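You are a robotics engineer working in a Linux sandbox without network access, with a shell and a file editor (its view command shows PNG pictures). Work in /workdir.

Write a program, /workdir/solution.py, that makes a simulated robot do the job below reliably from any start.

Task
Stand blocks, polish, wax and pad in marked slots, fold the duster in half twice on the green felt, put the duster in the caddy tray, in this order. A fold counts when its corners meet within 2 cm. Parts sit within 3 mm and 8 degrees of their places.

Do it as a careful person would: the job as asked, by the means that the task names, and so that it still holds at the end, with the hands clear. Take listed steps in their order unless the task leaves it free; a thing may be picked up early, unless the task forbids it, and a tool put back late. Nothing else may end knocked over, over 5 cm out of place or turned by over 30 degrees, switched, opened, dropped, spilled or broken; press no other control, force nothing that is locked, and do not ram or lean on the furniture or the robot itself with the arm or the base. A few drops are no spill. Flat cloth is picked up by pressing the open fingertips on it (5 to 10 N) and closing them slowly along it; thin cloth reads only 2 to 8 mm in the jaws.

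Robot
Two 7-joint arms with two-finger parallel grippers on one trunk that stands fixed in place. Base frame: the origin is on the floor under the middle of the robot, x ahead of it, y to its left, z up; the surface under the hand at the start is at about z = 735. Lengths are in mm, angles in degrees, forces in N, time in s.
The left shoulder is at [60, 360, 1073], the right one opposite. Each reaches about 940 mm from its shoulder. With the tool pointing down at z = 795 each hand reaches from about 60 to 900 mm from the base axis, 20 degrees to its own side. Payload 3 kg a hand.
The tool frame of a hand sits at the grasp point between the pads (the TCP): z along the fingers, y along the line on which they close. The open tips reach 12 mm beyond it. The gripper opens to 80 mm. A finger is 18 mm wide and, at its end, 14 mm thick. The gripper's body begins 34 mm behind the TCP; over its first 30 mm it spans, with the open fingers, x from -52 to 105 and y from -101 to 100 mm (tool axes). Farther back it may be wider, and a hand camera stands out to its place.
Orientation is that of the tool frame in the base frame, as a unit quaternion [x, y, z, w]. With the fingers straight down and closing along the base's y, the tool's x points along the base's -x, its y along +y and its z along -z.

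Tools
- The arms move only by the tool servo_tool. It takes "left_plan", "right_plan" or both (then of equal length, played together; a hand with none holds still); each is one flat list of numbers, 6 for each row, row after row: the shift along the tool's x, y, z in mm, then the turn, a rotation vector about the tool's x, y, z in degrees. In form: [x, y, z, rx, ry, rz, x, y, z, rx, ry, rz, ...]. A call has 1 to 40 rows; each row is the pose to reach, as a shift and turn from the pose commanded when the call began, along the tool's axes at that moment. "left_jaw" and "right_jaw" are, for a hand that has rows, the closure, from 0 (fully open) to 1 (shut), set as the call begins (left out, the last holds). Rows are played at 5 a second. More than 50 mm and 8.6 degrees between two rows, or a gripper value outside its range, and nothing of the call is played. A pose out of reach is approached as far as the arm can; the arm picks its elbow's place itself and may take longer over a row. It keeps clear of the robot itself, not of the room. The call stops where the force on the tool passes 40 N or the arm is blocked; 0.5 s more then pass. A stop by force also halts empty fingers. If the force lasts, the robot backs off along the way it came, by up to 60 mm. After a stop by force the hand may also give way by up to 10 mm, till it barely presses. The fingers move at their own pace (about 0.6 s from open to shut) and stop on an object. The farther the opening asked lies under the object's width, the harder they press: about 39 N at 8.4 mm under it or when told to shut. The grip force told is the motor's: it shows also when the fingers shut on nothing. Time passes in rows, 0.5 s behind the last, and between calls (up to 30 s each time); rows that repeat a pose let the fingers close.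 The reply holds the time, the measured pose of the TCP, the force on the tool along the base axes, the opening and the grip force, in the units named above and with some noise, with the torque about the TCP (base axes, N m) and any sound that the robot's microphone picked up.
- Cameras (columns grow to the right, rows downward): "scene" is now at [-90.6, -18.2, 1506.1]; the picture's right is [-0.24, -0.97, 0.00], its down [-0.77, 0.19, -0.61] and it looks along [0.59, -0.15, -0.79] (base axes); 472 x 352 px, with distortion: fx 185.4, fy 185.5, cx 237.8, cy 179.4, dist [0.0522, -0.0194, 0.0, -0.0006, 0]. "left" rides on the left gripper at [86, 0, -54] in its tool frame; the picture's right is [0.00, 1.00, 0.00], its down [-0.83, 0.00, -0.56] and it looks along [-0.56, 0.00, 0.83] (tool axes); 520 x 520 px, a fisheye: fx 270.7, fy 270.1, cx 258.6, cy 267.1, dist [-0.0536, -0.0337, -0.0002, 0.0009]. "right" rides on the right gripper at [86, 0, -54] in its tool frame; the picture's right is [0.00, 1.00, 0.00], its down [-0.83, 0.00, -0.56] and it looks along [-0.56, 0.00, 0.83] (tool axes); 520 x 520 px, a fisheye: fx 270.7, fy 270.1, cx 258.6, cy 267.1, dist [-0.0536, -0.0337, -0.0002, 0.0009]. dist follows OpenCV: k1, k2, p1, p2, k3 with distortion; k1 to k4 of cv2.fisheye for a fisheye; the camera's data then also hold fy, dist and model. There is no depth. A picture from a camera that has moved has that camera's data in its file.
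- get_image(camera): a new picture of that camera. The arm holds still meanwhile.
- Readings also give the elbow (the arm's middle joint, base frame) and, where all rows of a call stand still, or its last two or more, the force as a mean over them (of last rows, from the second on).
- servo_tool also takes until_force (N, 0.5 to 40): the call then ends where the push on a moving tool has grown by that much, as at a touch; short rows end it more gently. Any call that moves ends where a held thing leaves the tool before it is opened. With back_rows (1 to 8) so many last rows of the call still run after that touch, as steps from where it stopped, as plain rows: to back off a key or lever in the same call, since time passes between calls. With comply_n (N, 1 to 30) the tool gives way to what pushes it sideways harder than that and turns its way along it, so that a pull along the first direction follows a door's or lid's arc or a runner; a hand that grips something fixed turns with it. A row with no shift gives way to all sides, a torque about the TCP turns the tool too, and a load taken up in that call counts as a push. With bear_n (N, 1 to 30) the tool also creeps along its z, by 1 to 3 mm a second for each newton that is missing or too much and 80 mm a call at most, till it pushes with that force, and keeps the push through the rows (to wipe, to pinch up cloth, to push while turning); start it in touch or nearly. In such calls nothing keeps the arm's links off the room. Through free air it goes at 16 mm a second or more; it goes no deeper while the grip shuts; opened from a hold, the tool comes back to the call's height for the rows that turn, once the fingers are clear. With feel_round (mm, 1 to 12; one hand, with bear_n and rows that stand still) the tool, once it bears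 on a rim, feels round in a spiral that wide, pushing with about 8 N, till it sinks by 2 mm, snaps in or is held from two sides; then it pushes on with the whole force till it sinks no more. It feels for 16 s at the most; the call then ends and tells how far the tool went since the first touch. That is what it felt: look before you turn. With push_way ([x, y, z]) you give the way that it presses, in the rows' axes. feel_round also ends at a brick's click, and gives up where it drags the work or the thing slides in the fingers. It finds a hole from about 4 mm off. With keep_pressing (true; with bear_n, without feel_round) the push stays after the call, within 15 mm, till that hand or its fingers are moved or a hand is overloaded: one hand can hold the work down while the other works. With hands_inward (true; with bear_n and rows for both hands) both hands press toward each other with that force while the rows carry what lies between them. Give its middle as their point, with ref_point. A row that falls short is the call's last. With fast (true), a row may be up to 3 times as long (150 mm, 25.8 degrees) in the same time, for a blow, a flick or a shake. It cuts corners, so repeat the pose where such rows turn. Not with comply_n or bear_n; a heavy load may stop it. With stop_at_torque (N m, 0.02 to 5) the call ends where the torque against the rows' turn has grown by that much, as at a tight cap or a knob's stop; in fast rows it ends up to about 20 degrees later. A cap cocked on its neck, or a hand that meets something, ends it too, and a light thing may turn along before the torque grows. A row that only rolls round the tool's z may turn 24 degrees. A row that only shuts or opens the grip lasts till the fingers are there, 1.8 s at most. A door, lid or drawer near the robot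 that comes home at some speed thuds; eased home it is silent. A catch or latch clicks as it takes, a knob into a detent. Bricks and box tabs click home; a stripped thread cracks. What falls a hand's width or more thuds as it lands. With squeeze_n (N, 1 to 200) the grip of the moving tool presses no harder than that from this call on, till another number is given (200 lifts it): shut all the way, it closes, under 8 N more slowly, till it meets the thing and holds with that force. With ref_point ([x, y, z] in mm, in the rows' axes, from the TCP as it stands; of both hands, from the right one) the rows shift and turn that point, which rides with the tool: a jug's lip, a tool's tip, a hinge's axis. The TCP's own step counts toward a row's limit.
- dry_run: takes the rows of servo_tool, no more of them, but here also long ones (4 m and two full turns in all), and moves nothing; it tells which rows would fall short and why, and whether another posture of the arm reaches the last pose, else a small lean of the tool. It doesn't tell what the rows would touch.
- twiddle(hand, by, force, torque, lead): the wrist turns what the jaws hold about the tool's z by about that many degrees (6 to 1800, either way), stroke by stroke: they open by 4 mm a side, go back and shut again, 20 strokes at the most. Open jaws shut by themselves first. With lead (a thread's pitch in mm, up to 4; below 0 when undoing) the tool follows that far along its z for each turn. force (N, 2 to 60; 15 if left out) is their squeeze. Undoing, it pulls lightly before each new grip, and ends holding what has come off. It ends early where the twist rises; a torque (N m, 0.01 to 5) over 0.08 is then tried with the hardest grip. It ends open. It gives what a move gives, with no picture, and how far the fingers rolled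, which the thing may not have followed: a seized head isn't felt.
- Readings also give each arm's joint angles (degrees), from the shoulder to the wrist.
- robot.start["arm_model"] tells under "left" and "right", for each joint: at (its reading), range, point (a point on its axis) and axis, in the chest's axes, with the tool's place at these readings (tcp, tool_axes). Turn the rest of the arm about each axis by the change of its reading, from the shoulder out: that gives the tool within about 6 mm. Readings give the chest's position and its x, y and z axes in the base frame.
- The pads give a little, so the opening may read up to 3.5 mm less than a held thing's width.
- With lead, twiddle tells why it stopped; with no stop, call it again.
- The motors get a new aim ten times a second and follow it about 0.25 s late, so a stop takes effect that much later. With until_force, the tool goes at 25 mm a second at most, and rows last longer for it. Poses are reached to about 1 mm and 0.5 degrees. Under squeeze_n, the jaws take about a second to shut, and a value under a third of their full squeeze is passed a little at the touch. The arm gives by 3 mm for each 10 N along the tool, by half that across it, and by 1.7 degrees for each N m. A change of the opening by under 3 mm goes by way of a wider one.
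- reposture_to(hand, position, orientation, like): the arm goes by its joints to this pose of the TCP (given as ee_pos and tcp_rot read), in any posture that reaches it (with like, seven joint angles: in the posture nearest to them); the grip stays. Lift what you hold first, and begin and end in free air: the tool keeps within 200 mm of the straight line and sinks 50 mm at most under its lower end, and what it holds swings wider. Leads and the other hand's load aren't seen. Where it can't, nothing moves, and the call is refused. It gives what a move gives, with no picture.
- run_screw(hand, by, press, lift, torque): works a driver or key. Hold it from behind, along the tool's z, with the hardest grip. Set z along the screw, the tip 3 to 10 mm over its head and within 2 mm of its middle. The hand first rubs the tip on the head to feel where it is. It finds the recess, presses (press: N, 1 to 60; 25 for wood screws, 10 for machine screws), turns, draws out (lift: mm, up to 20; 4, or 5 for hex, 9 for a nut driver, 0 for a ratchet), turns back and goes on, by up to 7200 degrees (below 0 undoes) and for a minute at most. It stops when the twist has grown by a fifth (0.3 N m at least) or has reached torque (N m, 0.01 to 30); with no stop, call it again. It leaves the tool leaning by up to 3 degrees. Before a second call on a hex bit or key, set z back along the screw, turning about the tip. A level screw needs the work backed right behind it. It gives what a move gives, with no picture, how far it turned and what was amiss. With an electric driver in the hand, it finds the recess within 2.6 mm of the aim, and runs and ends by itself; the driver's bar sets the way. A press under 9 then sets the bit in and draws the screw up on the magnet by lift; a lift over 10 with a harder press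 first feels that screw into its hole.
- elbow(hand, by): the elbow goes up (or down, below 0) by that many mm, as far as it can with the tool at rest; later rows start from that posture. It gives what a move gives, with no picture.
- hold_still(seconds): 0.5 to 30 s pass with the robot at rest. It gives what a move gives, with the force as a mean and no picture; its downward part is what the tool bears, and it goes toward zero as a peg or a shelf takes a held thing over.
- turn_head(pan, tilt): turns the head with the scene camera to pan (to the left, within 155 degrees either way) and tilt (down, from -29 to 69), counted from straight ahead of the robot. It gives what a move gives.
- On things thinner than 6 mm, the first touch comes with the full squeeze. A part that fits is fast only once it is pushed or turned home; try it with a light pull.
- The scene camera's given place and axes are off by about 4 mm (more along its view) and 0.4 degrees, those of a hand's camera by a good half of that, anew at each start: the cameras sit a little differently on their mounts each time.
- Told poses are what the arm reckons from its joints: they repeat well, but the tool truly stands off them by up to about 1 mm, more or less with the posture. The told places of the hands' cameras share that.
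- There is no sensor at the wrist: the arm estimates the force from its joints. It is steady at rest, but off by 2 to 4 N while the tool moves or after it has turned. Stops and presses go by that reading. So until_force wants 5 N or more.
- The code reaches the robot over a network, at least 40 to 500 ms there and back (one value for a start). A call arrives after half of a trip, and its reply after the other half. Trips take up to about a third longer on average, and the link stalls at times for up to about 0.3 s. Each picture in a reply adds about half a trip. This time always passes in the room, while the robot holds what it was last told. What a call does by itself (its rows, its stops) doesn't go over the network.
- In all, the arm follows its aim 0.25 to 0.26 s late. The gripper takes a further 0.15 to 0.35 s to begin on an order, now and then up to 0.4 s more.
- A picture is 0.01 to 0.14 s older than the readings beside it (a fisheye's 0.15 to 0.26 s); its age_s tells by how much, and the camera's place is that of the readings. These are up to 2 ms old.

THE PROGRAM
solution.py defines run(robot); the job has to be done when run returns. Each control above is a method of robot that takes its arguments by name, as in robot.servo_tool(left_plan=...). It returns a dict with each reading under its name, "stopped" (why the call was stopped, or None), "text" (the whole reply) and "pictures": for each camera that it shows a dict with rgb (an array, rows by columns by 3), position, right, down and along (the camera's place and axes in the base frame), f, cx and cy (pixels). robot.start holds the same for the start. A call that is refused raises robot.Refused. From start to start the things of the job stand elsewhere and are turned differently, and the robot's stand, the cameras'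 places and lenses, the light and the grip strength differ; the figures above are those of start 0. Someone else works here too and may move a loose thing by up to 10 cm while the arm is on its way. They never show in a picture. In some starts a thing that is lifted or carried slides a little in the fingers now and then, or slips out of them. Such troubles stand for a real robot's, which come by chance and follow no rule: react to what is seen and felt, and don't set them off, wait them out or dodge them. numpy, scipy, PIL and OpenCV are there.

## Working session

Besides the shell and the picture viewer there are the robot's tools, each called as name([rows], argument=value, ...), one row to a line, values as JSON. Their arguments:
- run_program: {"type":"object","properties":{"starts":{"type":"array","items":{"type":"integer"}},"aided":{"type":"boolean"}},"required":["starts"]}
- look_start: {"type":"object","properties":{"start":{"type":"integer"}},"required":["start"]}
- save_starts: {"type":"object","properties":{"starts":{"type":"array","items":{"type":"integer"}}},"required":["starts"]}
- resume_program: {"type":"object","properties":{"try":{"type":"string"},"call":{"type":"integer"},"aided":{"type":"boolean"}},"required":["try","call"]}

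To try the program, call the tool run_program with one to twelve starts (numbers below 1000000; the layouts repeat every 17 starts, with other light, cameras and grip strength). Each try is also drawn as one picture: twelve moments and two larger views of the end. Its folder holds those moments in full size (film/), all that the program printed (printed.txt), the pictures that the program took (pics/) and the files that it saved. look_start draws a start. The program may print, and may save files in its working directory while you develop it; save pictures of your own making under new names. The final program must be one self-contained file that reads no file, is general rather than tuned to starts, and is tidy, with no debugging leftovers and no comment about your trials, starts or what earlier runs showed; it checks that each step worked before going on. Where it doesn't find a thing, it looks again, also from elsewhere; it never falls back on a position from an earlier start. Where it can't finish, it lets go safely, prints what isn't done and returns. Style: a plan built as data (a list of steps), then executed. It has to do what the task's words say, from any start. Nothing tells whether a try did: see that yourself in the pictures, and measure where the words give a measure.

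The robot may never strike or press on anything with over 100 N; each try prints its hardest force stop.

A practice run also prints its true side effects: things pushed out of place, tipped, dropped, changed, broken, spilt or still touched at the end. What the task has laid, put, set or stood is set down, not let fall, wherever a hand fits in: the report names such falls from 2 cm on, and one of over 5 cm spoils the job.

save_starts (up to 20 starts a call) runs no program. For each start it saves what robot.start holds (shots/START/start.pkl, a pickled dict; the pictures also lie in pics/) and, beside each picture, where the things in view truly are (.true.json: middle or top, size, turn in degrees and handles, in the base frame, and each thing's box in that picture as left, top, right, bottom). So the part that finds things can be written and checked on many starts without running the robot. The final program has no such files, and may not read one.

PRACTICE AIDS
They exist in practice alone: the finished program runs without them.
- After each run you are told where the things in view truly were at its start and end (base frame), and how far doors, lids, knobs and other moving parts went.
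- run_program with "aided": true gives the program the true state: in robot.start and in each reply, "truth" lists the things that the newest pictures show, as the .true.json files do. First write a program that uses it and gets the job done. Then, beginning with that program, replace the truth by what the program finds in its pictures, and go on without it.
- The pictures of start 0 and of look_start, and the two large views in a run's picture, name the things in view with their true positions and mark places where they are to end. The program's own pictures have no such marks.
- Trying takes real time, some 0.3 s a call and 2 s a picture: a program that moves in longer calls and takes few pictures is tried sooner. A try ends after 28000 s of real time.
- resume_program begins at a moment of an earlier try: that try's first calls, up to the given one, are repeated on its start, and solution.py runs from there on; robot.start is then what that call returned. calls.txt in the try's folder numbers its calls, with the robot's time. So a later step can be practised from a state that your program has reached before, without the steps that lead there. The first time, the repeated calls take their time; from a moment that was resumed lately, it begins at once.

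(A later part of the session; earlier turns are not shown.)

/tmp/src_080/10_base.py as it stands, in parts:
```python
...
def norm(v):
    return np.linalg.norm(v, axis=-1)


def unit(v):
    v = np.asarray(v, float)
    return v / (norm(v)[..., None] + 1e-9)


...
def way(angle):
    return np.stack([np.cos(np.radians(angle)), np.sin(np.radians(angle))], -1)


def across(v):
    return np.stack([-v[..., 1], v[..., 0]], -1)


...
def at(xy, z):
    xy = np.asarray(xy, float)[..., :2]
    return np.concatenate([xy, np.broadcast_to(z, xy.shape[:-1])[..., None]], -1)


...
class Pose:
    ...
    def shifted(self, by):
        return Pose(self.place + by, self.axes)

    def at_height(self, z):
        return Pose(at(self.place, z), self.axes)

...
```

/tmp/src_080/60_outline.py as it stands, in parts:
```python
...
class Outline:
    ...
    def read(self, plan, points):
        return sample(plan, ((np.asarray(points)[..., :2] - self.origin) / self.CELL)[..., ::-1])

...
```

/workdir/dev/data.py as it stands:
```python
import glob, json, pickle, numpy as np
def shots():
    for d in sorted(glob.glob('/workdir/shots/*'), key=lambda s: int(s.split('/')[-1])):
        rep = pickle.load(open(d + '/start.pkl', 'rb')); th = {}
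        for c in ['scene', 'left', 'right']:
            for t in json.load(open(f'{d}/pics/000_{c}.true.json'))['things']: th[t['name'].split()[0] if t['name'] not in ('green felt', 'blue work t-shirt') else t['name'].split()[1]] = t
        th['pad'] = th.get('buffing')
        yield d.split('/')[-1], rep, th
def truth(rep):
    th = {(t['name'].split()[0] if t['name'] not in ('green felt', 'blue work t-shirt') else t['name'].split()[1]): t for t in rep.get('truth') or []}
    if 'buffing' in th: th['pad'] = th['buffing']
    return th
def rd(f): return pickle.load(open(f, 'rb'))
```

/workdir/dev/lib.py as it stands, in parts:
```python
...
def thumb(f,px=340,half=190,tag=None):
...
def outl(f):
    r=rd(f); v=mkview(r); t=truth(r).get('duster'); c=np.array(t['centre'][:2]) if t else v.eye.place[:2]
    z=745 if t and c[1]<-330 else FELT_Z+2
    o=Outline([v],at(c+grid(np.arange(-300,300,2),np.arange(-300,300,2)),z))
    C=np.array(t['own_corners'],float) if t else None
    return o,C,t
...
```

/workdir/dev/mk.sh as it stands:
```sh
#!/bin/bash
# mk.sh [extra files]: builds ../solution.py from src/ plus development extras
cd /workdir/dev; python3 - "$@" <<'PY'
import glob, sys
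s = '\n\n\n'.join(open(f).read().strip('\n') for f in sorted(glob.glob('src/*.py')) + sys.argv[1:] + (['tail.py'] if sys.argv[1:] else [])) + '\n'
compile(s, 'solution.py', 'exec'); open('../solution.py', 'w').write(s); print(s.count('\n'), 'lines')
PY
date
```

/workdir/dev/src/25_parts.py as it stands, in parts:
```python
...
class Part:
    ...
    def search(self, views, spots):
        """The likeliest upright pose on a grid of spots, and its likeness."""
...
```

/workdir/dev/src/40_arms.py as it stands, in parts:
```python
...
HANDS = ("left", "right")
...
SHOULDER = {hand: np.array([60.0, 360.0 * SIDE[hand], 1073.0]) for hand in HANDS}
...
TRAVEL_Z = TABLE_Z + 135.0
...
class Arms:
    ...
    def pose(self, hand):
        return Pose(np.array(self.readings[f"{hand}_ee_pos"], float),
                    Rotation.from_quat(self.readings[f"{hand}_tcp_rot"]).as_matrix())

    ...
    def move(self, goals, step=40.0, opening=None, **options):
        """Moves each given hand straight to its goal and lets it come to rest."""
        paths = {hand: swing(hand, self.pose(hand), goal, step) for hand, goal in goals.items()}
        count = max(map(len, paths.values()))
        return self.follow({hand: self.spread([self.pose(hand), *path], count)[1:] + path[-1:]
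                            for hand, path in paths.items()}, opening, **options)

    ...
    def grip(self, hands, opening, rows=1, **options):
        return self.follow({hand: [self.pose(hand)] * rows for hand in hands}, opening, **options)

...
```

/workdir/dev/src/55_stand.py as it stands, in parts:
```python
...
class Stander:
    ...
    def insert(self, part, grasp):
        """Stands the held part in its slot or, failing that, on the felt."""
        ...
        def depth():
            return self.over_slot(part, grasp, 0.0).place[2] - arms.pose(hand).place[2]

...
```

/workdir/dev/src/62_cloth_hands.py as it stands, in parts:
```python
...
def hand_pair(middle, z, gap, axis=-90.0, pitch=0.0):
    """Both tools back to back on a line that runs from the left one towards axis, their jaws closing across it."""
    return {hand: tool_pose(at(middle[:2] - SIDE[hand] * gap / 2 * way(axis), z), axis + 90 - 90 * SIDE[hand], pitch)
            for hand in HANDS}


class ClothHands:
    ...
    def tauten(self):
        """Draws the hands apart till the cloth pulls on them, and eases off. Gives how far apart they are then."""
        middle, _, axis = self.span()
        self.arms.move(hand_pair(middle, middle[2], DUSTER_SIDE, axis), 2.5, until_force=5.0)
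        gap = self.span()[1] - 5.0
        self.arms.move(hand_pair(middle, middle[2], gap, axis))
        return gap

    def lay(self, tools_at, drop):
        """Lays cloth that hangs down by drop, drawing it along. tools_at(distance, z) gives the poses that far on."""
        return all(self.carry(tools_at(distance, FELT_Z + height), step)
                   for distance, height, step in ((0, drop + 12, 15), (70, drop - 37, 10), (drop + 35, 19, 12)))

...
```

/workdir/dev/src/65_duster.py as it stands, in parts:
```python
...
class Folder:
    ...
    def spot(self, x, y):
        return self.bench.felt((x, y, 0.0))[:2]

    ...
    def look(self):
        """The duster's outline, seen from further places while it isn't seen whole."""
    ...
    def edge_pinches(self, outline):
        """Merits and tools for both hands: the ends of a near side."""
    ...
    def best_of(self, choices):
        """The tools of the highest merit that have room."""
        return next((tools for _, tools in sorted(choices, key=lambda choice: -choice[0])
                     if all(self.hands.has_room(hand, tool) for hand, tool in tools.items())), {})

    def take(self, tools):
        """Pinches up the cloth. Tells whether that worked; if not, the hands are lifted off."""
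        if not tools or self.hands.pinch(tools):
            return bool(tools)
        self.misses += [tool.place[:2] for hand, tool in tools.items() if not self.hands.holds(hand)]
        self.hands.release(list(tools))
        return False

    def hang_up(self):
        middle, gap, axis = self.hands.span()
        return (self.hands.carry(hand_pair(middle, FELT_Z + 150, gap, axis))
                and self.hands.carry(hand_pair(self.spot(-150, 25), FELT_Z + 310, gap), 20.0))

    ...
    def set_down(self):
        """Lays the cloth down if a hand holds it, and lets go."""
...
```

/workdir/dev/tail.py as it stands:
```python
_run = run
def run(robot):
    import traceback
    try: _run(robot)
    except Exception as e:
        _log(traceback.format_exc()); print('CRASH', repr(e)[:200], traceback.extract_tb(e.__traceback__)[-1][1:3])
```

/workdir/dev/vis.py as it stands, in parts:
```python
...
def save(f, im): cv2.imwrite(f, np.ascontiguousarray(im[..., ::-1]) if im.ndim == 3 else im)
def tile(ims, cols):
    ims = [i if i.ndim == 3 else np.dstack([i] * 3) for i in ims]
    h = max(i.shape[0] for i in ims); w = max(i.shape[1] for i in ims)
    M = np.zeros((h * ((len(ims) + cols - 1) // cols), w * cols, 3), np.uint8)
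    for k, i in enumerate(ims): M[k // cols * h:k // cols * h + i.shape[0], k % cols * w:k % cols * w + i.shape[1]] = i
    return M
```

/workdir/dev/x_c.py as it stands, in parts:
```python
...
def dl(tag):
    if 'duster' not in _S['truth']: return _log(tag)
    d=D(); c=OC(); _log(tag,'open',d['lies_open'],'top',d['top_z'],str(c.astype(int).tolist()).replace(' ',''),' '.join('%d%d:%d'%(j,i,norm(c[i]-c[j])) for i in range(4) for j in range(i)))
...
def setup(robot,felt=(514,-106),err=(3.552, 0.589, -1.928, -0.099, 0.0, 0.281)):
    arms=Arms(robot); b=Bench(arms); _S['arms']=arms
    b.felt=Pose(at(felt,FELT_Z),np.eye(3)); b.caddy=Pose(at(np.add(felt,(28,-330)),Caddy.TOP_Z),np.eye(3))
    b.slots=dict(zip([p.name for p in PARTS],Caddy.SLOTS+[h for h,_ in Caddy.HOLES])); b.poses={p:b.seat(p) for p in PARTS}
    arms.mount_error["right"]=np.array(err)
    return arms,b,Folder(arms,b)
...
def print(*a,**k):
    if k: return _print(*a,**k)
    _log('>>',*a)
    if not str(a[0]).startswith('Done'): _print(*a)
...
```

View /tmp/m.png

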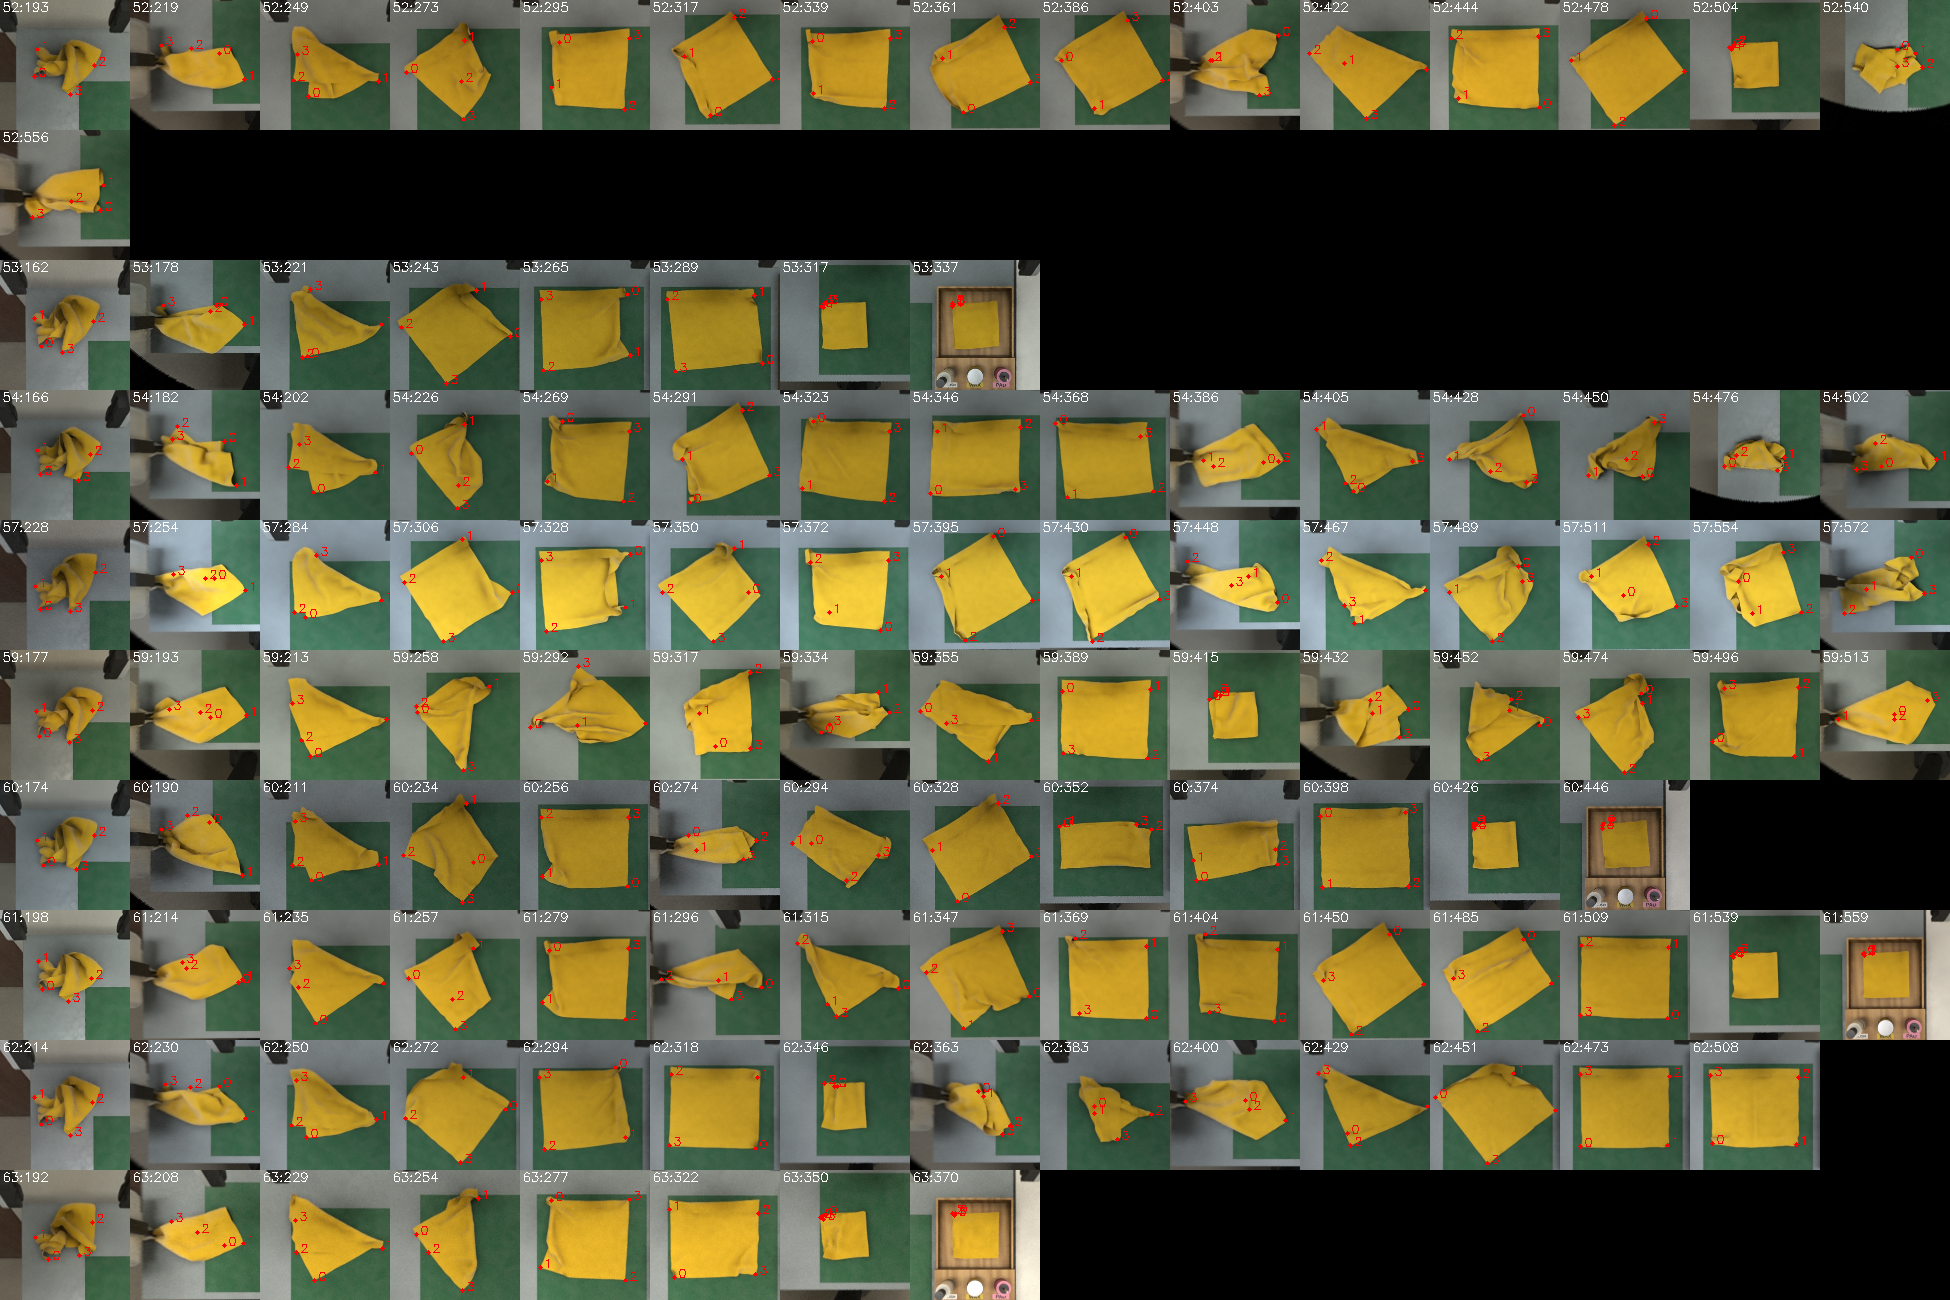

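```bash
cd /workdir/dev; cat lib.py | head -70; for s in 52 54 57 61 62 63; do echo == $s; grep -E "stop:.*force|reach " ../runs/082_start$s/log.txt | grep -A1 "reach" | grep -B1 "stop:" | grep -v '^--' | sed -E 's/the force on the tool//; s/Pose\([^)]*\)//g' | cut -c1-250 | head -4; done; sed -n '/^\[16[6-9]/,/^\[178/p' ../runs/082_start56/log.txt | cut -c1-260 | head -16
```

```text
import glob as _g
for _f in sorted(_g.glob('/workdir/dev/src/*.py')): exec(compile(open(_f).read(), _f, 'exec'))
from data import *
from vis import save, tile
np.set_printoptions(suppress=True, precision=2, linewidth=200)
def mkview(rep, cam=None, fix=np.zeros(6)):
    cam = cam or next(iter(rep['pictures']))
    if cam == 'scene': return View(rep['pictures'][cam])
    p = rep['pictures'][cam]
    if cam + '_ee_pos' in rep:
        return View(p, Pose(np.array(rep[cam + '_ee_pos']), Rotation.from_quat(rep[cam + '_tcp_rot']).as_matrix()), rep[cam + '_width'], rep.get('fix', fix))
    A = np.array([p['right'], p['down'], p['along']]).T @ np.array([[0, 1, 0], [-.8269, 0, -.5623], [-.5623, 0, .8269]])
    return View(p, Pose(p['position'] - A @ [85.2, 0.2, -54.4], A), rep.get('w', 80), fix)
def draw(view, pts, im=None, col=(255, 0, 255), k=2):
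    im = cv2.resize(view.rgb, None, fx=k, fy=k, interpolation=cv2.INTER_CUBIC) if im is None else im
    for u, v in view.project(pts): cv2.circle(im, (int(round((u + .5) * k - .5)), int(round((v + .5) * k - .5))), 1, col, -1)
    return im
def thumb(f,px=340,half=190,tag=None):
    r=rd(f); v=mkview(r); t=truth(r).get('duster') if r.get('truth') else None
    if 'view_from' in f:
        c=np.array(t['centre'][:2]) if t else v.eye.place[:2]+(20,0)
        g=np.linspace(half,-half,px); im=sample(v.rgb,v.project(at(c+grid(g,g),FELT_Z+3))).copy()
        for i,k in enumerate(t['own_corners'] if t else []):
            k=np.array(k); k=v.eye.place+(k-v.eye.place)*(FELT_Z+3-v.eye.place[2])/(k[2]-v.eye.place[2])
            q=((half-(k[:2]-c))/(2*half)*(px-1))[::-1].round().astype(int); cv2.circle(im,tuple(map(int,q)),2,(255,0,0),-1); cv2.putText(im,str(i),(int(q[0])+4,int(q[1])),0,.4,(255,0,0))
    elif '_see' in f: im=cv2.resize(v.rgb[250:450,160:360],(px,px),interpolation=cv2.INTER_CUBIC)
    else: im=cv2.resize(v.rgb[100:500,100:500],(px,px),interpolation=cv2.INTER_AREA)
    cv2.putText(im,tag or f.split('/')[-1][1:4],(2,11),0,.42,(255,255,255)); return im
def outl(f):
    r=rd(f); v=mkview(r); t=truth(r).get('duster'); c=np.array(t['centre'][:2]) if t else v.eye.place[:2]
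    z=745 if t and c[1]<-330 else FELT_Z+2
    o=Outline([v],at(c+grid(np.arange(-300,300,2),np.arange(-300,300,2)),z))
    C=np.array(t['own_corners'],float) if t else None
    return o,C,t
def gaps(C): return sorted(int(round(norm(C[i]-C[j]))) for i in range(4) for j in range(i))
== 52
[297 574s w1147] reach True [array([-3.9, -0.9, -1.7]), array([-1.8,  0.3,  1.8])]
[299 577s w1157]    stop: row 1 (right hand):  passed its limit at 40 N (the readings are from after the stop) [] [468.  -1. 752.] 34.7/0N [ 457. -173.  750.] 36.0/0N [ 26  35  13 125 -22  22 -35] [ 25  25   0 146  -1   9 -62]
[341 674s w1372] reach True [array([-0.2,  0.8, -0.6]), array([ 1.4, -2.9,  1.7])]
[342 676s w1377]    stop: row 5 (right hand):  passed its limit at 40 N (the readings are from after the stop) [] [491.  10. 752.] 43.8/0N [ 460. -185.  751.] 43.6/0N [ 22  36  15 122 -22  24 -46] [ 38  26 -10 145  24  10 -74]
== 54
[228 506s w938] reach True [array([2.4, 0.2, 3.4]), array([ 1.4, -1.2,  2.4])]
[229 509s w944]    stop: row 5 (right hand):  passed its limit at 40 N (the readings are from after the stop) [] [585.  10. 751.] 44.0/0N [ 419. -114.  751.] 44.0/0N [ 16  45  18 106 -24  32 -94] [ 22  25   8 146 -21  10  13]
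== 57
[397 850s w1591] reach True [array([-0.5, -0.9, -1.1]), array([0.6, 2.9, 2.4])]
[398 851s w1595]    stop: row 5 (left hand):  passed its limit at 40 N (the readings are from after the stop) [] [376.  58. 751.] 43.9/0N [ 482. -129.  751.] 43.6/0N [ 23  27  14 144 -33  12   8] [  49   30  -16  137   29   16 -112]
== 61
[371 775s w1555] reach True [array([-2.7,  0.3,  0.8]), array([-1.6,  2. ,  2.5])]
[372 777s w1561]    stop: row 5 (right hand):  passed its limit at 40 N (the readings are from after the stop) [] [415.   6. 751.] 43.7/0N [ 402. -192.  751.] 43.9/0N [ 30  31  11 134 -20  16 -34] [ 35  22  -4 155  21   4 -77]
[406 835s w1682] reach True [array([-1.9,  1. ,  0.8]), array([-1.8,  1.2,  2.8])]
[408 838s w1691]    stop: row 1 (right hand):  passed its limit at 40 N (the readings are from after the stop) [] [421.   4. 752.] 33.8/0N [ 393. -190.  751.] 33.6/0N [ 31  31  11 132 -18  17 -38] [ 36  21  -3 156  25   3 -76]
== 62
[296 680s w1156] reach True [array([0.7, 0.5, 0.4]), array([0.4, 0.2, 0.5])]
[298 684s w1169]    stop: row 1 (left hand):  passed its limit at 40 N (the readings are from after the stop) [] [405.  67. 751.] 35.8/0N [ 430. -154.  750.] 34.0/0N [ 29  27   8 143 -18  11 -31] [ 18  25   7 148 -20   8 -51]
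[475 1129s w2345] reach True [array([-0.4,  0.6,  1.7]), array([-0.4,  0.6, -0.2])]
[476 1131s w2347]    stop: row 5 (right hand):  passed its limit at 40 N (the readings are from after the stop) [] [403.  72. 751.] 43.7/0N [ 405. -162.  752.] 43.9/0N [ 32  26   6 144 -14  10 -38] [ 20  23   5 152 -20   6 -47]
== 63
[256 530s w899] reach True [array([1.2, 0.3, 0.2]), array([ 4.5,  2.6, -1.3])]
[257 532s w903]    stop: row 4 (right hand):  passed its limit at 40 N (the readings are from after the stop) [] [531.  15. 751.] 43.9/0N [ 371. -106.  752.] 43.9/0N [ 15  40  19 116 -27  28 -86] [ 28  23   6 152 -24   6  18]
[279 581s w1041] reach True [array([ 0.7,  0.4, -0.1]), array([-0.4,  2.3, -1.4])]
[280 583s w1045]    stop: row 5 (right hand):  passed its limit at 40 N (the readings are from after the stop) [] [426. -18. 751.] 43.6/0N [ 392. -242.  752.] 43.9/0N [ 27  34  15 128 -26  20 -34] [ 26  20  -1 160  23   0 -80]
[166 328s w385] track_caddy (V) -> True P([ 541.5 -386.   769.2] [-0.  -0.  -0.2])
[166 328s w385] check_seated (wax, V) -> None P([ 470.1 -385.8  743.1] [-0.  -0.  -0.2]) TRUE [471.0, -387.0, 770.0] yaw 33.0 tilt 0
[166 328s w385] >> Done: stand the wax in its slot.
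[168 334s w389] unwind (right, None) -> None [-2.7, -22.5, 2.6, 149.4, 1.2, 52.9, -1.0]
[170 338s w393] recheck (pad, V) -> None P([415.9 201.8 735.2] [-0.1 -0.2  0.5]) TRUE [416.0, 202.0, 773.0] yaw -87.0 tilt 0
[173 346s w398] pick (pad, G(right w40 True foot [ 0.5 -0.2 46.4] up [-0.   0.2])) -> True TRUE [416.0, 202.0, 773.0] yaw -87.0 tilt 0
[174 348s w401]    stop: row 12 (right hand): LEFT [] [524.  99. 795.] 0.0/29N [ -8 -22 -19 150  -9  50 -20] [ 25  43  21 102 -23  39 -32]
[175 350s w403]    stop:  ['heard: thud, thud'] [524.  99. 870.] 0.0/29N [ -8 -21 -19 150  -9  50 -20] [ 23  35  24 103 -19  46 -34]
[175 350s w403] carry (pad, G(right w40 True foot [ 0.5 -0.2 46.4] up [-0.   0.2]), P([ 469.9 -463.2  815.6] [ 127.  -127.4   -0.2])) -> False TRUE [419.0, 323.0, 20.0] yaw 168.0 tilt 90
[190 374s w429] search (pad, (V, V, V, V, V, V), arr) -> (P([ 469.9 -463.8  743.2] [-0.  -0.  -0.2]), 0.04) TRUE [411.0, 324.0, 20.0] yaw 168.0 tilt 90
[190 374s w433] hunt (pad, (V, V, V, V, V, V), arr) -> (P([ 468.4 -453.1  789. ] [ 118.2   17.5 -118.2]), 0.06) TRUE [411.0, 324.0, 20.0] yaw 168.0 tilt 90
[197 393s w453] search (pad, (V, V, V, V, V, V, V, V), arr) -> (P([ 469.9 -463.8  743.2] [-0.  -0.  -0.2]), 0.04) TRUE [411.0, 324.0, 20.0] yaw 168.0 tilt 90
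[197 393s w457] hunt (pad, (V, V, V, V, V, V, V, V), arr) -> (P([ 468.4 -453.1  789. ] [ 118.2   17.5 -118.2]), 0.06) TRUE [411.0, 324.0, 20.0] yaw 168.0 tilt 90
[197 393s w457] survey () -> None 
[197 393s w457] >> Failed to stand the pad in its slot: the pad is nowhere to be seen.
[211 418s w481] search (pad, (V, V, V, V, V, V), arr) -> (P([ 469.9 -463.8  743.2] [-0.  -0.  -0.2]), 0.04) TRUE [411.0, 324.0, 20.0] yaw 168.0 tilt 90
```

```bash
cd /workdir/dev; grep -n "squeeze\|^POLISH\|^WAX\|^PAD\|^BLOCKS" src/25_parts.py; cat > slips.py <<'E'
import glob,re,sys,numpy as np
for f in sorted(glob.glob('/workdir/runs/*/log.txt')):
    if sys.argv[1:] and f.split('/')[3]<sys.argv[1]: continue
    L=open(f).read().split('\n'); pk=''
    for i,l in enumerate(L):
        if '] pick (' in l: pk=l
        if 'LEFT' in l or 'held thing left' in l:
            if int(l[1:].split()[0])-int((pk or '[0')[1:].split()[0])>14 or not pk: continue
            m=re.search(r'\[ *(-?\d+)\. +(-?\d+)\. +(-?\d+)\.\] ([\d.]+)/(\d+)N',l); part=pk.split('pick (')[1].split(',')[0]
            t=next((x for x in L[i+1:i+12] if 'TRUE' in x and '('+part in x and ('search' in x or 'recheck' in x)),None)
            if not m or not t: continue
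            p=np.array(m.groups()[:3],float); q=np.array(eval(t.split('TRUE ')[1].split(' yaw')[0]))
            print(f.split('/')[3],part,re.search(r'row \d+',l)[0],p,m[4],m[5]+'N','moved',(q-p)[:2],'z',q[2],'tilt',t.split('tilt')[-1])
E
python3 slips.py
```

```text
23:    squeeze = 200.0
228:    squeeze, cap = 15.0, (20.0, 88.0)
255:BLOCKS = [Block(colour) for colour in ("purple", "red", "orange", "green", "blue")]
256:POLISH = Bottle("polish", 62.5, 0.0, [(18, 70, "white"), (10, 78, "white"), (10, 94, "black"), (0, 94, "black")])
257:WAX = Tin("wax", 44.0, 0.6, [(22, 48.5, "yellow"), (22, 53.5, "white|black"), (0, 53.5, "white|black")])
258:PAD = Round("pad", 46.0, 0.45, [(20, 52, "pink"), (13, 53, "pink"), (13, 56, "black"), (2, 56, "black"),
055_start12 orange block row 8 [363.  50. 854.] 0.0 16N moved [-30.  35.] z 745.0 tilt  90
060_start41 polish row 20 [513. -65. 812.] 0.0 15N moved [-1. 76.] z 784.0 tilt  0
080_start52 polish row 20 [484.  -1. 813.] 10.7 0N moved [-4. 76.] z 784.0 tilt  0
080_start56 polish row 16 [567.  62. 812.] 20.3 0N moved [18. 10.] z 755.0 tilt  90
080_start57 wax row 32 [ 554. -283.  832.] 0.0 16N moved [14. 70.] z 764.0 tilt  0
080_start59 polish row 27 [ 534. -397.  855.] 15.4 0N moved [ 17. 109.] z 755.0 tilt  90
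080_start61 blue block row 3 [ 342. -529.  857.] 0.0 29N moved [ 0. -1.] z 773.0 tilt  0
080_start62 pad row 27 [ 508. -128.  795.] 0.0 35N moved [-2. 75.] z 775.0 tilt  0
080_start63 green block row 26 [ 463. -411.  840.] 0.0 30N moved [ 1. 70.] z 767.0 tilt  2
080_start63 purple block row 30 [ 344. -393.  838.] 0.0 33N moved [61. 39.] z 760.0 tilt  90
081_start52 polish row 25 [482. -99. 813.] 10.5 0N moved [ 1. 79.] z 784.0 tilt  0
081_start52 pad row 24 [ 520. -169.  794.] 0.0 22N moved [ 0. 76.] z 775.0 tilt  0
082_start56 pad row 12 [524.  99. 795.] 0.0 29N moved [-113.  225.] z 20.0 tilt  90
082_start57 purple block row 33 [ 391. -292.  840.] 0.0 16N moved [-16.  40.] z 765.0 tilt  30
082_start61 polish row 24 [ 437. -197.  812.] 20.5 0N moved [ 0. 78.] z 784.0 tilt  0
082_start62 wax row 32 [ 508. -260.  832.] 0.0 32N moved [ 0. 71.] z 764.0 tilt  0
```

View /workdir/runs/082_start56/film.png

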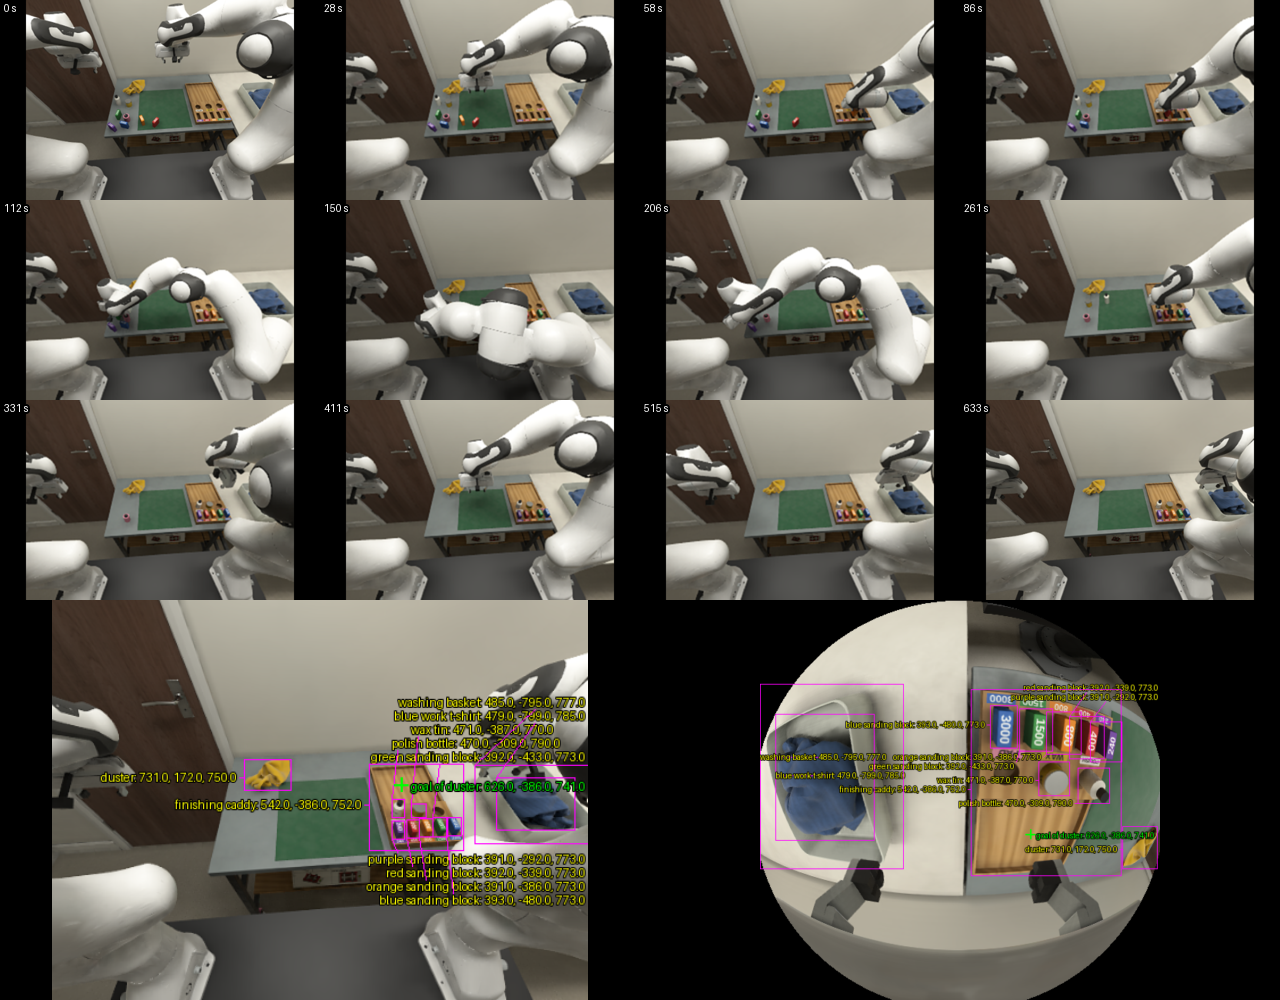

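```bash
cd /workdir/dev; cat > fs.py <<'E'
import glob,re,sys
from lib import *
rows=[]
for d in sorted(sum((glob.glob('/workdir/runs/%s_*'%r) for r in sys.argv[1:]),[])):
    L=open(d+'/log.txt').read().split('\n'); look=None
    for i,l in enumerate(L):
        if '] look ' in l: look=int(l[1:].split()[0])
        if '] reach True' in l and l.count('array')==2:
            j=next((k for k in range(i+1,len(L)) if '] shut' in L[k]),None)
            if not j: continue
            P=[np.array(eval(x)) for x in re.findall(r'array\((\[[^\]]*\])\)',L[j])]; W=re.findall(r'\(([\d.]+), [\d.]+\)',L[j])
            o,_,_=outl(glob.glob(d+'/p%03d_*'%look)[0]); n=across(unit((P[1]-P[0])[:2]))
            for h,p,w in zip(HANDS,P,W):
                f=any('(%s hand)'%h in x and '40 N' in x for x in L[i:j])
                rows.append((norm((p-SHOULDER[h])[:2]),o.depth([p[:2]-27*n])[0],f,float(w),h=='right'))
rows=np.array(rows); np.save('/tmp/fs.npy',rows)
for a,b in zip((0,380,410,440,470,500,550),(380,410,440,470,500,550,900)):
    print(a,b,end=': ')
    for c,e in ((-99,3),(3,7),(7,12),(12,999)):
        m=(rows[:,0]>=a)&(rows[:,0]<b)&(rows[:,1]>=c)&(rows[:,1]<e); print('depth<%d F%d miss%d /%d'%(e,rows[m,2].sum(),(rows[m,3]==0).sum(),m.sum()),end=' | ')
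    print()
E
python3 fs.py 080 082
```

```text
0 380: depth<3 F0 miss0 /0 | depth<7 F2 miss2 /2 | depth<12 F0 miss0 /0 | depth<999 F0 miss0 /0 | 
380 410: depth<3 F1 miss0 /1 | depth<7 F5 miss3 /8 | depth<12 F0 miss0 /0 | depth<999 F0 miss0 /0 | 
410 440: depth<3 F1 miss0 /1 | depth<7 F4 miss2 /6 | depth<12 F0 miss0 /2 | depth<999 F0 miss0 /0 | 
440 470: depth<3 F0 miss0 /0 | depth<7 F4 miss0 /17 | depth<12 F1 miss1 /3 | depth<999 F0 miss0 /0 | 
470 500: depth<3 F0 miss0 /0 | depth<7 F0 miss0 /28 | depth<12 F0 miss0 /9 | depth<999 F0 miss0 /0 | 
500 550: depth<3 F0 miss0 /2 | depth<7 F0 miss2 /36 | depth<12 F0 miss1 /17 | depth<999 F0 miss0 /0 | 
550 900: depth<3 F0 miss0 /3 | depth<7 F0 miss5 /69 | depth<12 F0 miss3 /24 | depth<999 F0 miss0 /0 | 
```

```bash
cd /workdir/dev; cat > pics.py <<'E'
#!/usr/bin/env python3
"""pics.py RUN px cols half start:call ..."""
import sys,glob; sys.path.insert(0,'/workdir/dev')
from lib import *
run,px,n,half=sys.argv[1],*map(int,sys.argv[2:5]); ims=[]
for a in sys.argv[5:]:
    s,ks=a.split(':')
    for k in ks.split(','): ims.append(thumb(glob.glob('/workdir/runs/%s_start%s/p%03d_*'%(run,s,int(k)))[0],px,half,s+':'+k))
save('/tmp/m.png',tile(ims,n))
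E
chmod +x pics.py; ./pics.py 082 320 6 205 52:295,317,339,361,386,444 54:269,291,323,346,368 60:256 57:306,328,350,372,395 53:243
```

```text
(no output)
```

View /tmp/m.png

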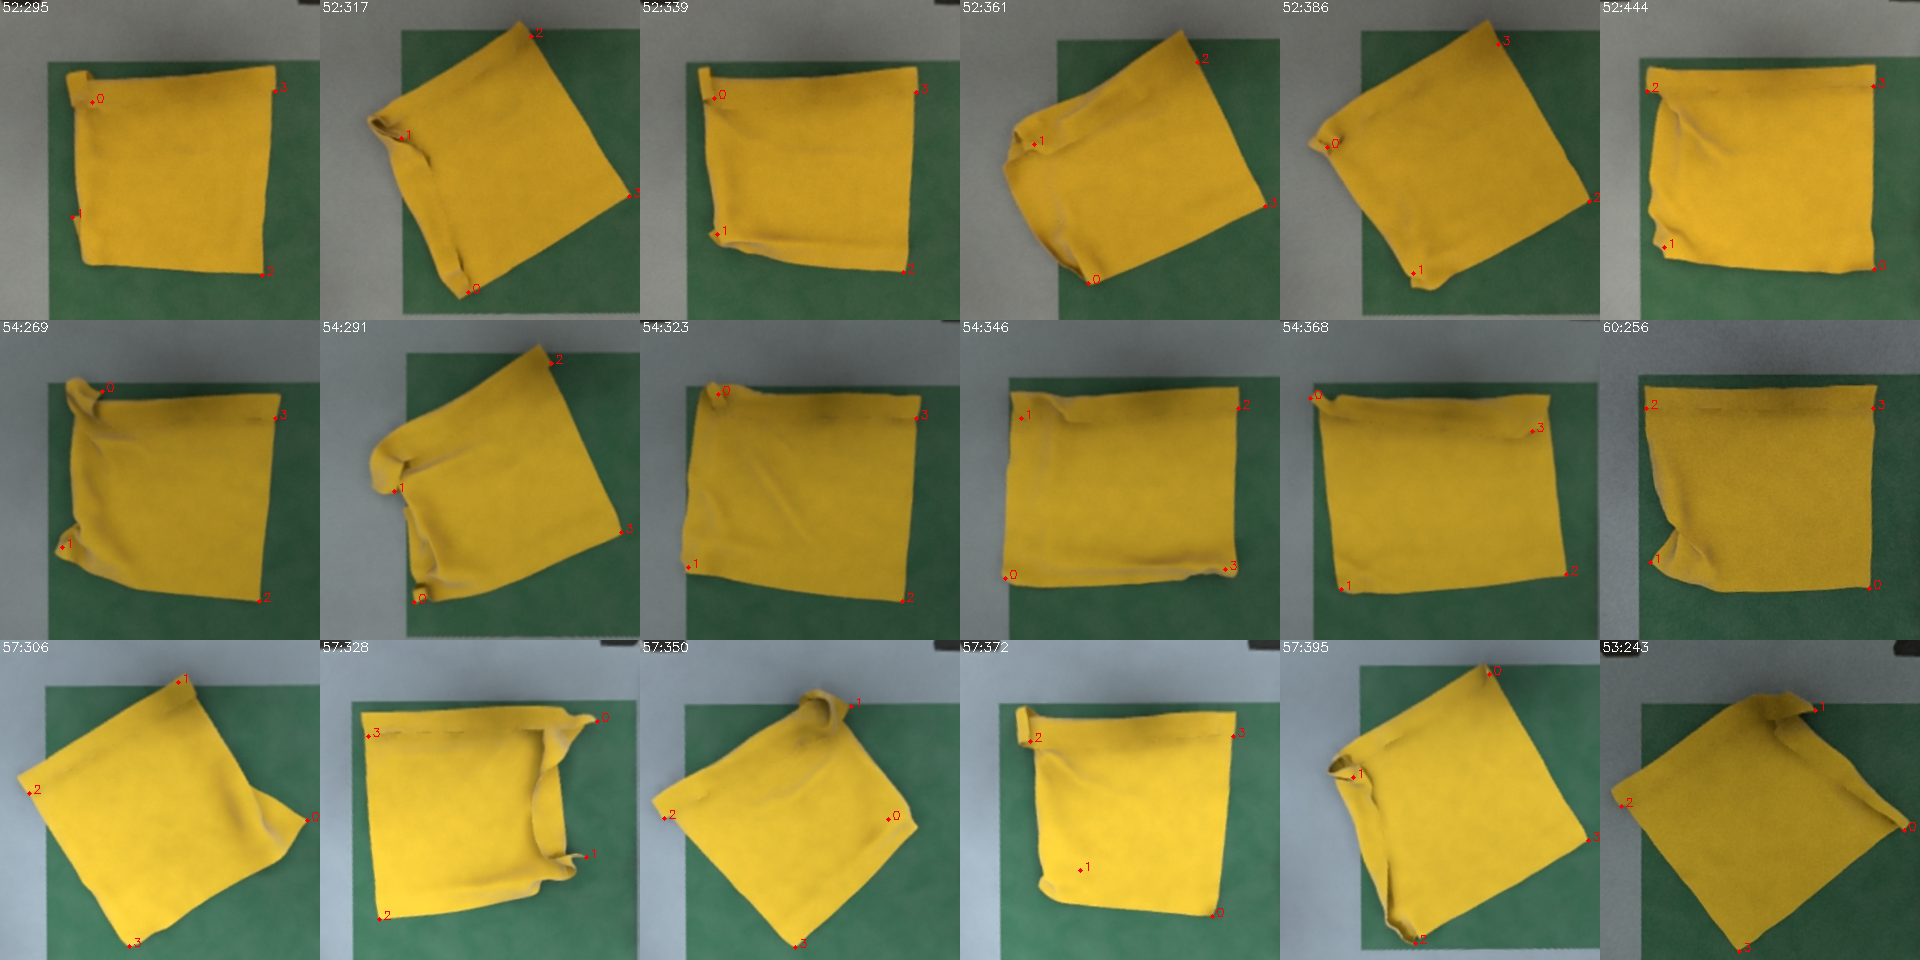

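```bash
cd /workdir/dev; ./pics.py 082 260 7 160 52:496 53:307 59:407 60:416 61:527 62:336 63:340; cp /tmp/m.png /tmp/a.png; ./pics.py 082 260 7 100 52:502 53:313 59:413 60:422 61:535 62:344 63:346; python3 -c "
import cv2,numpy as np
cv2.imwrite('/tmp/m.png',np.vstack([cv2.imread('/tmp/a.png'),cv2.imread('/tmp/m.png')]))"; for a in 52:496:502 53:307:313 59:407:413 60:416:422 61:527:535 62:336:344 63:340:346; do IFS=: read s p q <<<$a; grep -hE "^\[($p|$q) .*\] look" ../runs/082_start$s/log.txt | cut -d' ' -f1,5-10; done
```

```text
[496 0.50 open 0.5 top 756.0 [[570,-240,738],[557,48,751],[571,60,739],[566,-236,738]]
[502 0.27 open 0.27 top 768.0 [[548,79,751],[540,73,746],[560,68,738],[551,63,753]]
[307 0.50 open 0.5 top 757.0 [[616,-240,739],[618,-234,739],[621,59,742],[619,55,740]]
[313 0.27 open 0.26 top 754.0 [[609,65,748],[605,64,740],[618,60,741],[620,55,738]]
[407 0.49 open 0.49 top 757.0 [[618,5,744],[618,-287,742],[614,-291,743],[615,-4,744]]
[413 0.27 open 0.26 top 777.0 [[592,24,739],[605,-15,744],[604,-3,744],[614,-2,744]]
[416 0.49 open 0.51 top 755.0 [[570,104,738],[560,102,738],[568,-189,744],[570,-188,745]]
[422 0.26 open 0.26 top 758.0 [[563,109,738],[560,102,738],[555,110,738],[547,108,739]]
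[527 0.50 open 0.51 top 758.0 [[519,-245,739],[525,-236,738],[527,57,740],[526,52,739]]
[535 0.27 open 0.26 top 762.0 [[512,64,739],[506,62,739],[513,66,738],[524,51,742]]
[336 0.50 open 0.5 top 758.0 [[516,-192,738],[519,-185,748],[525,102,741],[524,101,740]]
[344 0.25 open 0.25 top 760.0 [[511,66,746],[511,58,740],[522,102,741],[524,100,740]]
[340 0.51 open 0.5 top 755.0 [[510,10,738],[518,4,738],[519,-289,738],[517,-284,738]]
[346 0.27 open 0.26 top 764.0 [[510,10,738],[501,20,738],[500,27,739],[491,16,742]]
```

View /tmp/m.png

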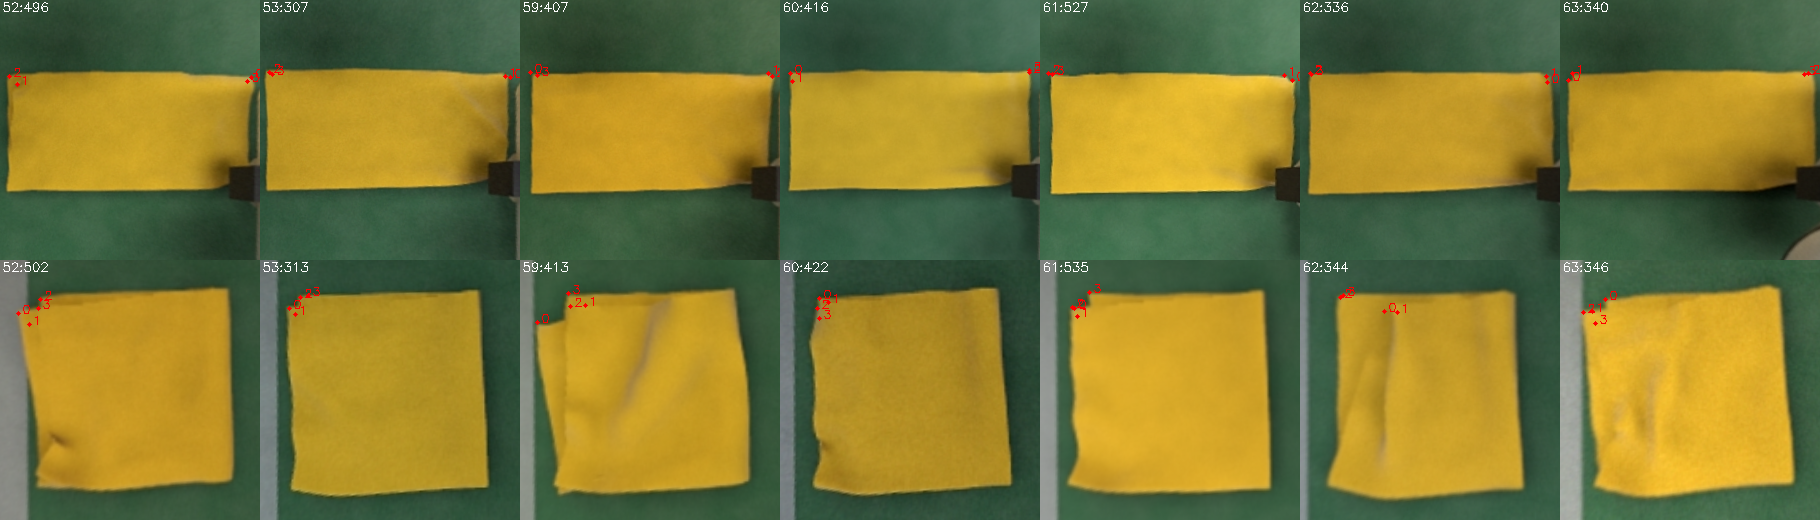

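```bash
cd /workdir/dev; cat > x_e.py <<'E'
def smooth(f, onward, over, back, press, see=False):
    arms=f.arms
    def go(on, up=0.0, opening=None, **o):
        arms.move({h: arms.pose(h).shifted(at(on*onward, up)) for h in HANDS}, 7.0, opening, **o)
        if see: arms.look('right'); dl('go %s %s %s z%.1f'%(on,up,opening,arms.pose('right').place[2]))
    go(over,28); go(-back,-29); go(0,0,8)
    arms.grip(HANDS,None,4,bear_n=press)
    go(8,0,24,bear_n=press); go(8,0,40,bear_n=press); go(45,bear_n=press)
    arms.move({h: arms.pose(h).at_height(TRAVEL_Z) for h in HANDS}, 20.0)
def run(robot):
    arms,b,f=setup(robot,(464,-56),[0.206,0.777,-1.511,-0.072,0.09,0.065])
    for end,towards,over,back,press,see in (((195,56),0,10,24,4,True),((160,-10),-32,10,16,4,False)):
        o=f.look(); t=f.best_of(f.edge_pinches(o))
        if f.take(t) and f.hang_up():
            gap=f.hands.tauten()
            f.hands.lay(lambda d,z: hand_pair(f.spot(*end)+(d-305)*way(towards),z,gap,towards-90),270)
            smooth(f,way(towards),over,back,press,see)
        f.set_down()
    f.look()
E
./mk.sh dbg.py x_c.py x_e.py; cat show.sh
```

```text
2308 lines
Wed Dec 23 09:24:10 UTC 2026
#!/bin/bash
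# show.sh RUN [px] [cols]: log + montage
cd /workdir/runs/$1*; date +%T; cut -c1-220 log.txt | grep -v "touch \[\]\|)a[0-9]" | sed -E 's/ [0-9]+s w[0-9]+\]/]/; s/array//g'
python3 - "${2:-340}" "${3:-4}" "${HALF:-190}" p*.pkl <<'P'
import sys; sys.path.insert(0,'/workdir/dev')
from lib import *
px,cols,half=map(int,sys.argv[1:4]); save('/tmp/m.png',tile([thumb(f,px,half) for f in sys.argv[4:]],cols))
P
tail -1 calls.txt
```

resume_program(try="058_start45", call=232, aided=true)

```text
start 45: the program ran to its end; ended at 593 s after 74 calls; force stops 27, the hardest at 40 N; side effects: none; picture: runs/083_start45/film.png
truly, at the start (base frame, mm): purple sanding block middle [378.0, 11.0, 767.0], turned 9.0 degrees; red sanding block middle [509.0, 240.0, 765.0], turned -142.0 degrees; orange sanding block middle [416.0, 279.0, 765.0], turned 173.0 degrees; green sanding block middle [484.0, 55.0, 767.0], turned 94.0 degrees; blue sanding block middle [489.0, 173.0, 765.0], turned -102.0 degrees; polish bottle middle [570.0, 246.0, 782.0], turned -79.0 degrees; wax tin middle [401.0, 190.0, 762.0], turned 154.0 degrees; buffing pad middle [311.0, 203.0, 773.0], turned -74.0 degrees; duster middle [684.0, 224.0, 752.0], its own corners [[620.0, 305.0, 736.0], [704.0, 322.0, 746.0], [693.0, 132.0, 736.0], [584.0, 206.0, 736.0]], 26% lying open; green felt top [464.0, -56.0, 737.0], turned 90.0 degrees; caddy tray top [576.0, -386.0, 741.0], turned -90.0 degrees; finishing caddy middle [492.0, -386.0, 752.0], turned -90.0 degrees
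truly, at the end (base frame, mm): purple sanding block middle [341.0, -292.0, 773.0], turned -90.0 degrees; red sanding block middle [342.0, -339.0, 773.0], turned 90.0 degrees; orange sanding block middle [342.0, -386.0, 773.0], turned 90.0 degrees; green sanding block middle [341.0, -433.0, 773.0], turned 90.0 degrees; blue sanding block middle [342.0, -480.0, 773.0], turned 91.0 degrees; polish bottle middle [420.0, -309.0, 790.0], turned -78.0 degrees; wax tin middle [421.0, -386.0, 770.0], turned 133.0 degrees; buffing pad middle [421.0, -464.0, 781.0], turned -74.0 degrees; duster middle [500.0, -40.0, 739.0], its own corners [[349.0, -178.0, 745.0], [585.0, -180.0, 749.0], [595.0, 107.0, 753.0], [386.0, 87.0, 751.0]], 84% lying open; green felt top [464.0, -56.0, 737.0], turned 90.0 degrees; caddy tray top [576.0, -386.0, 741.0], turned -90.0 degrees; finishing caddy middle [492.0, -386.0, 752.0], turned -90.0 degrees
```

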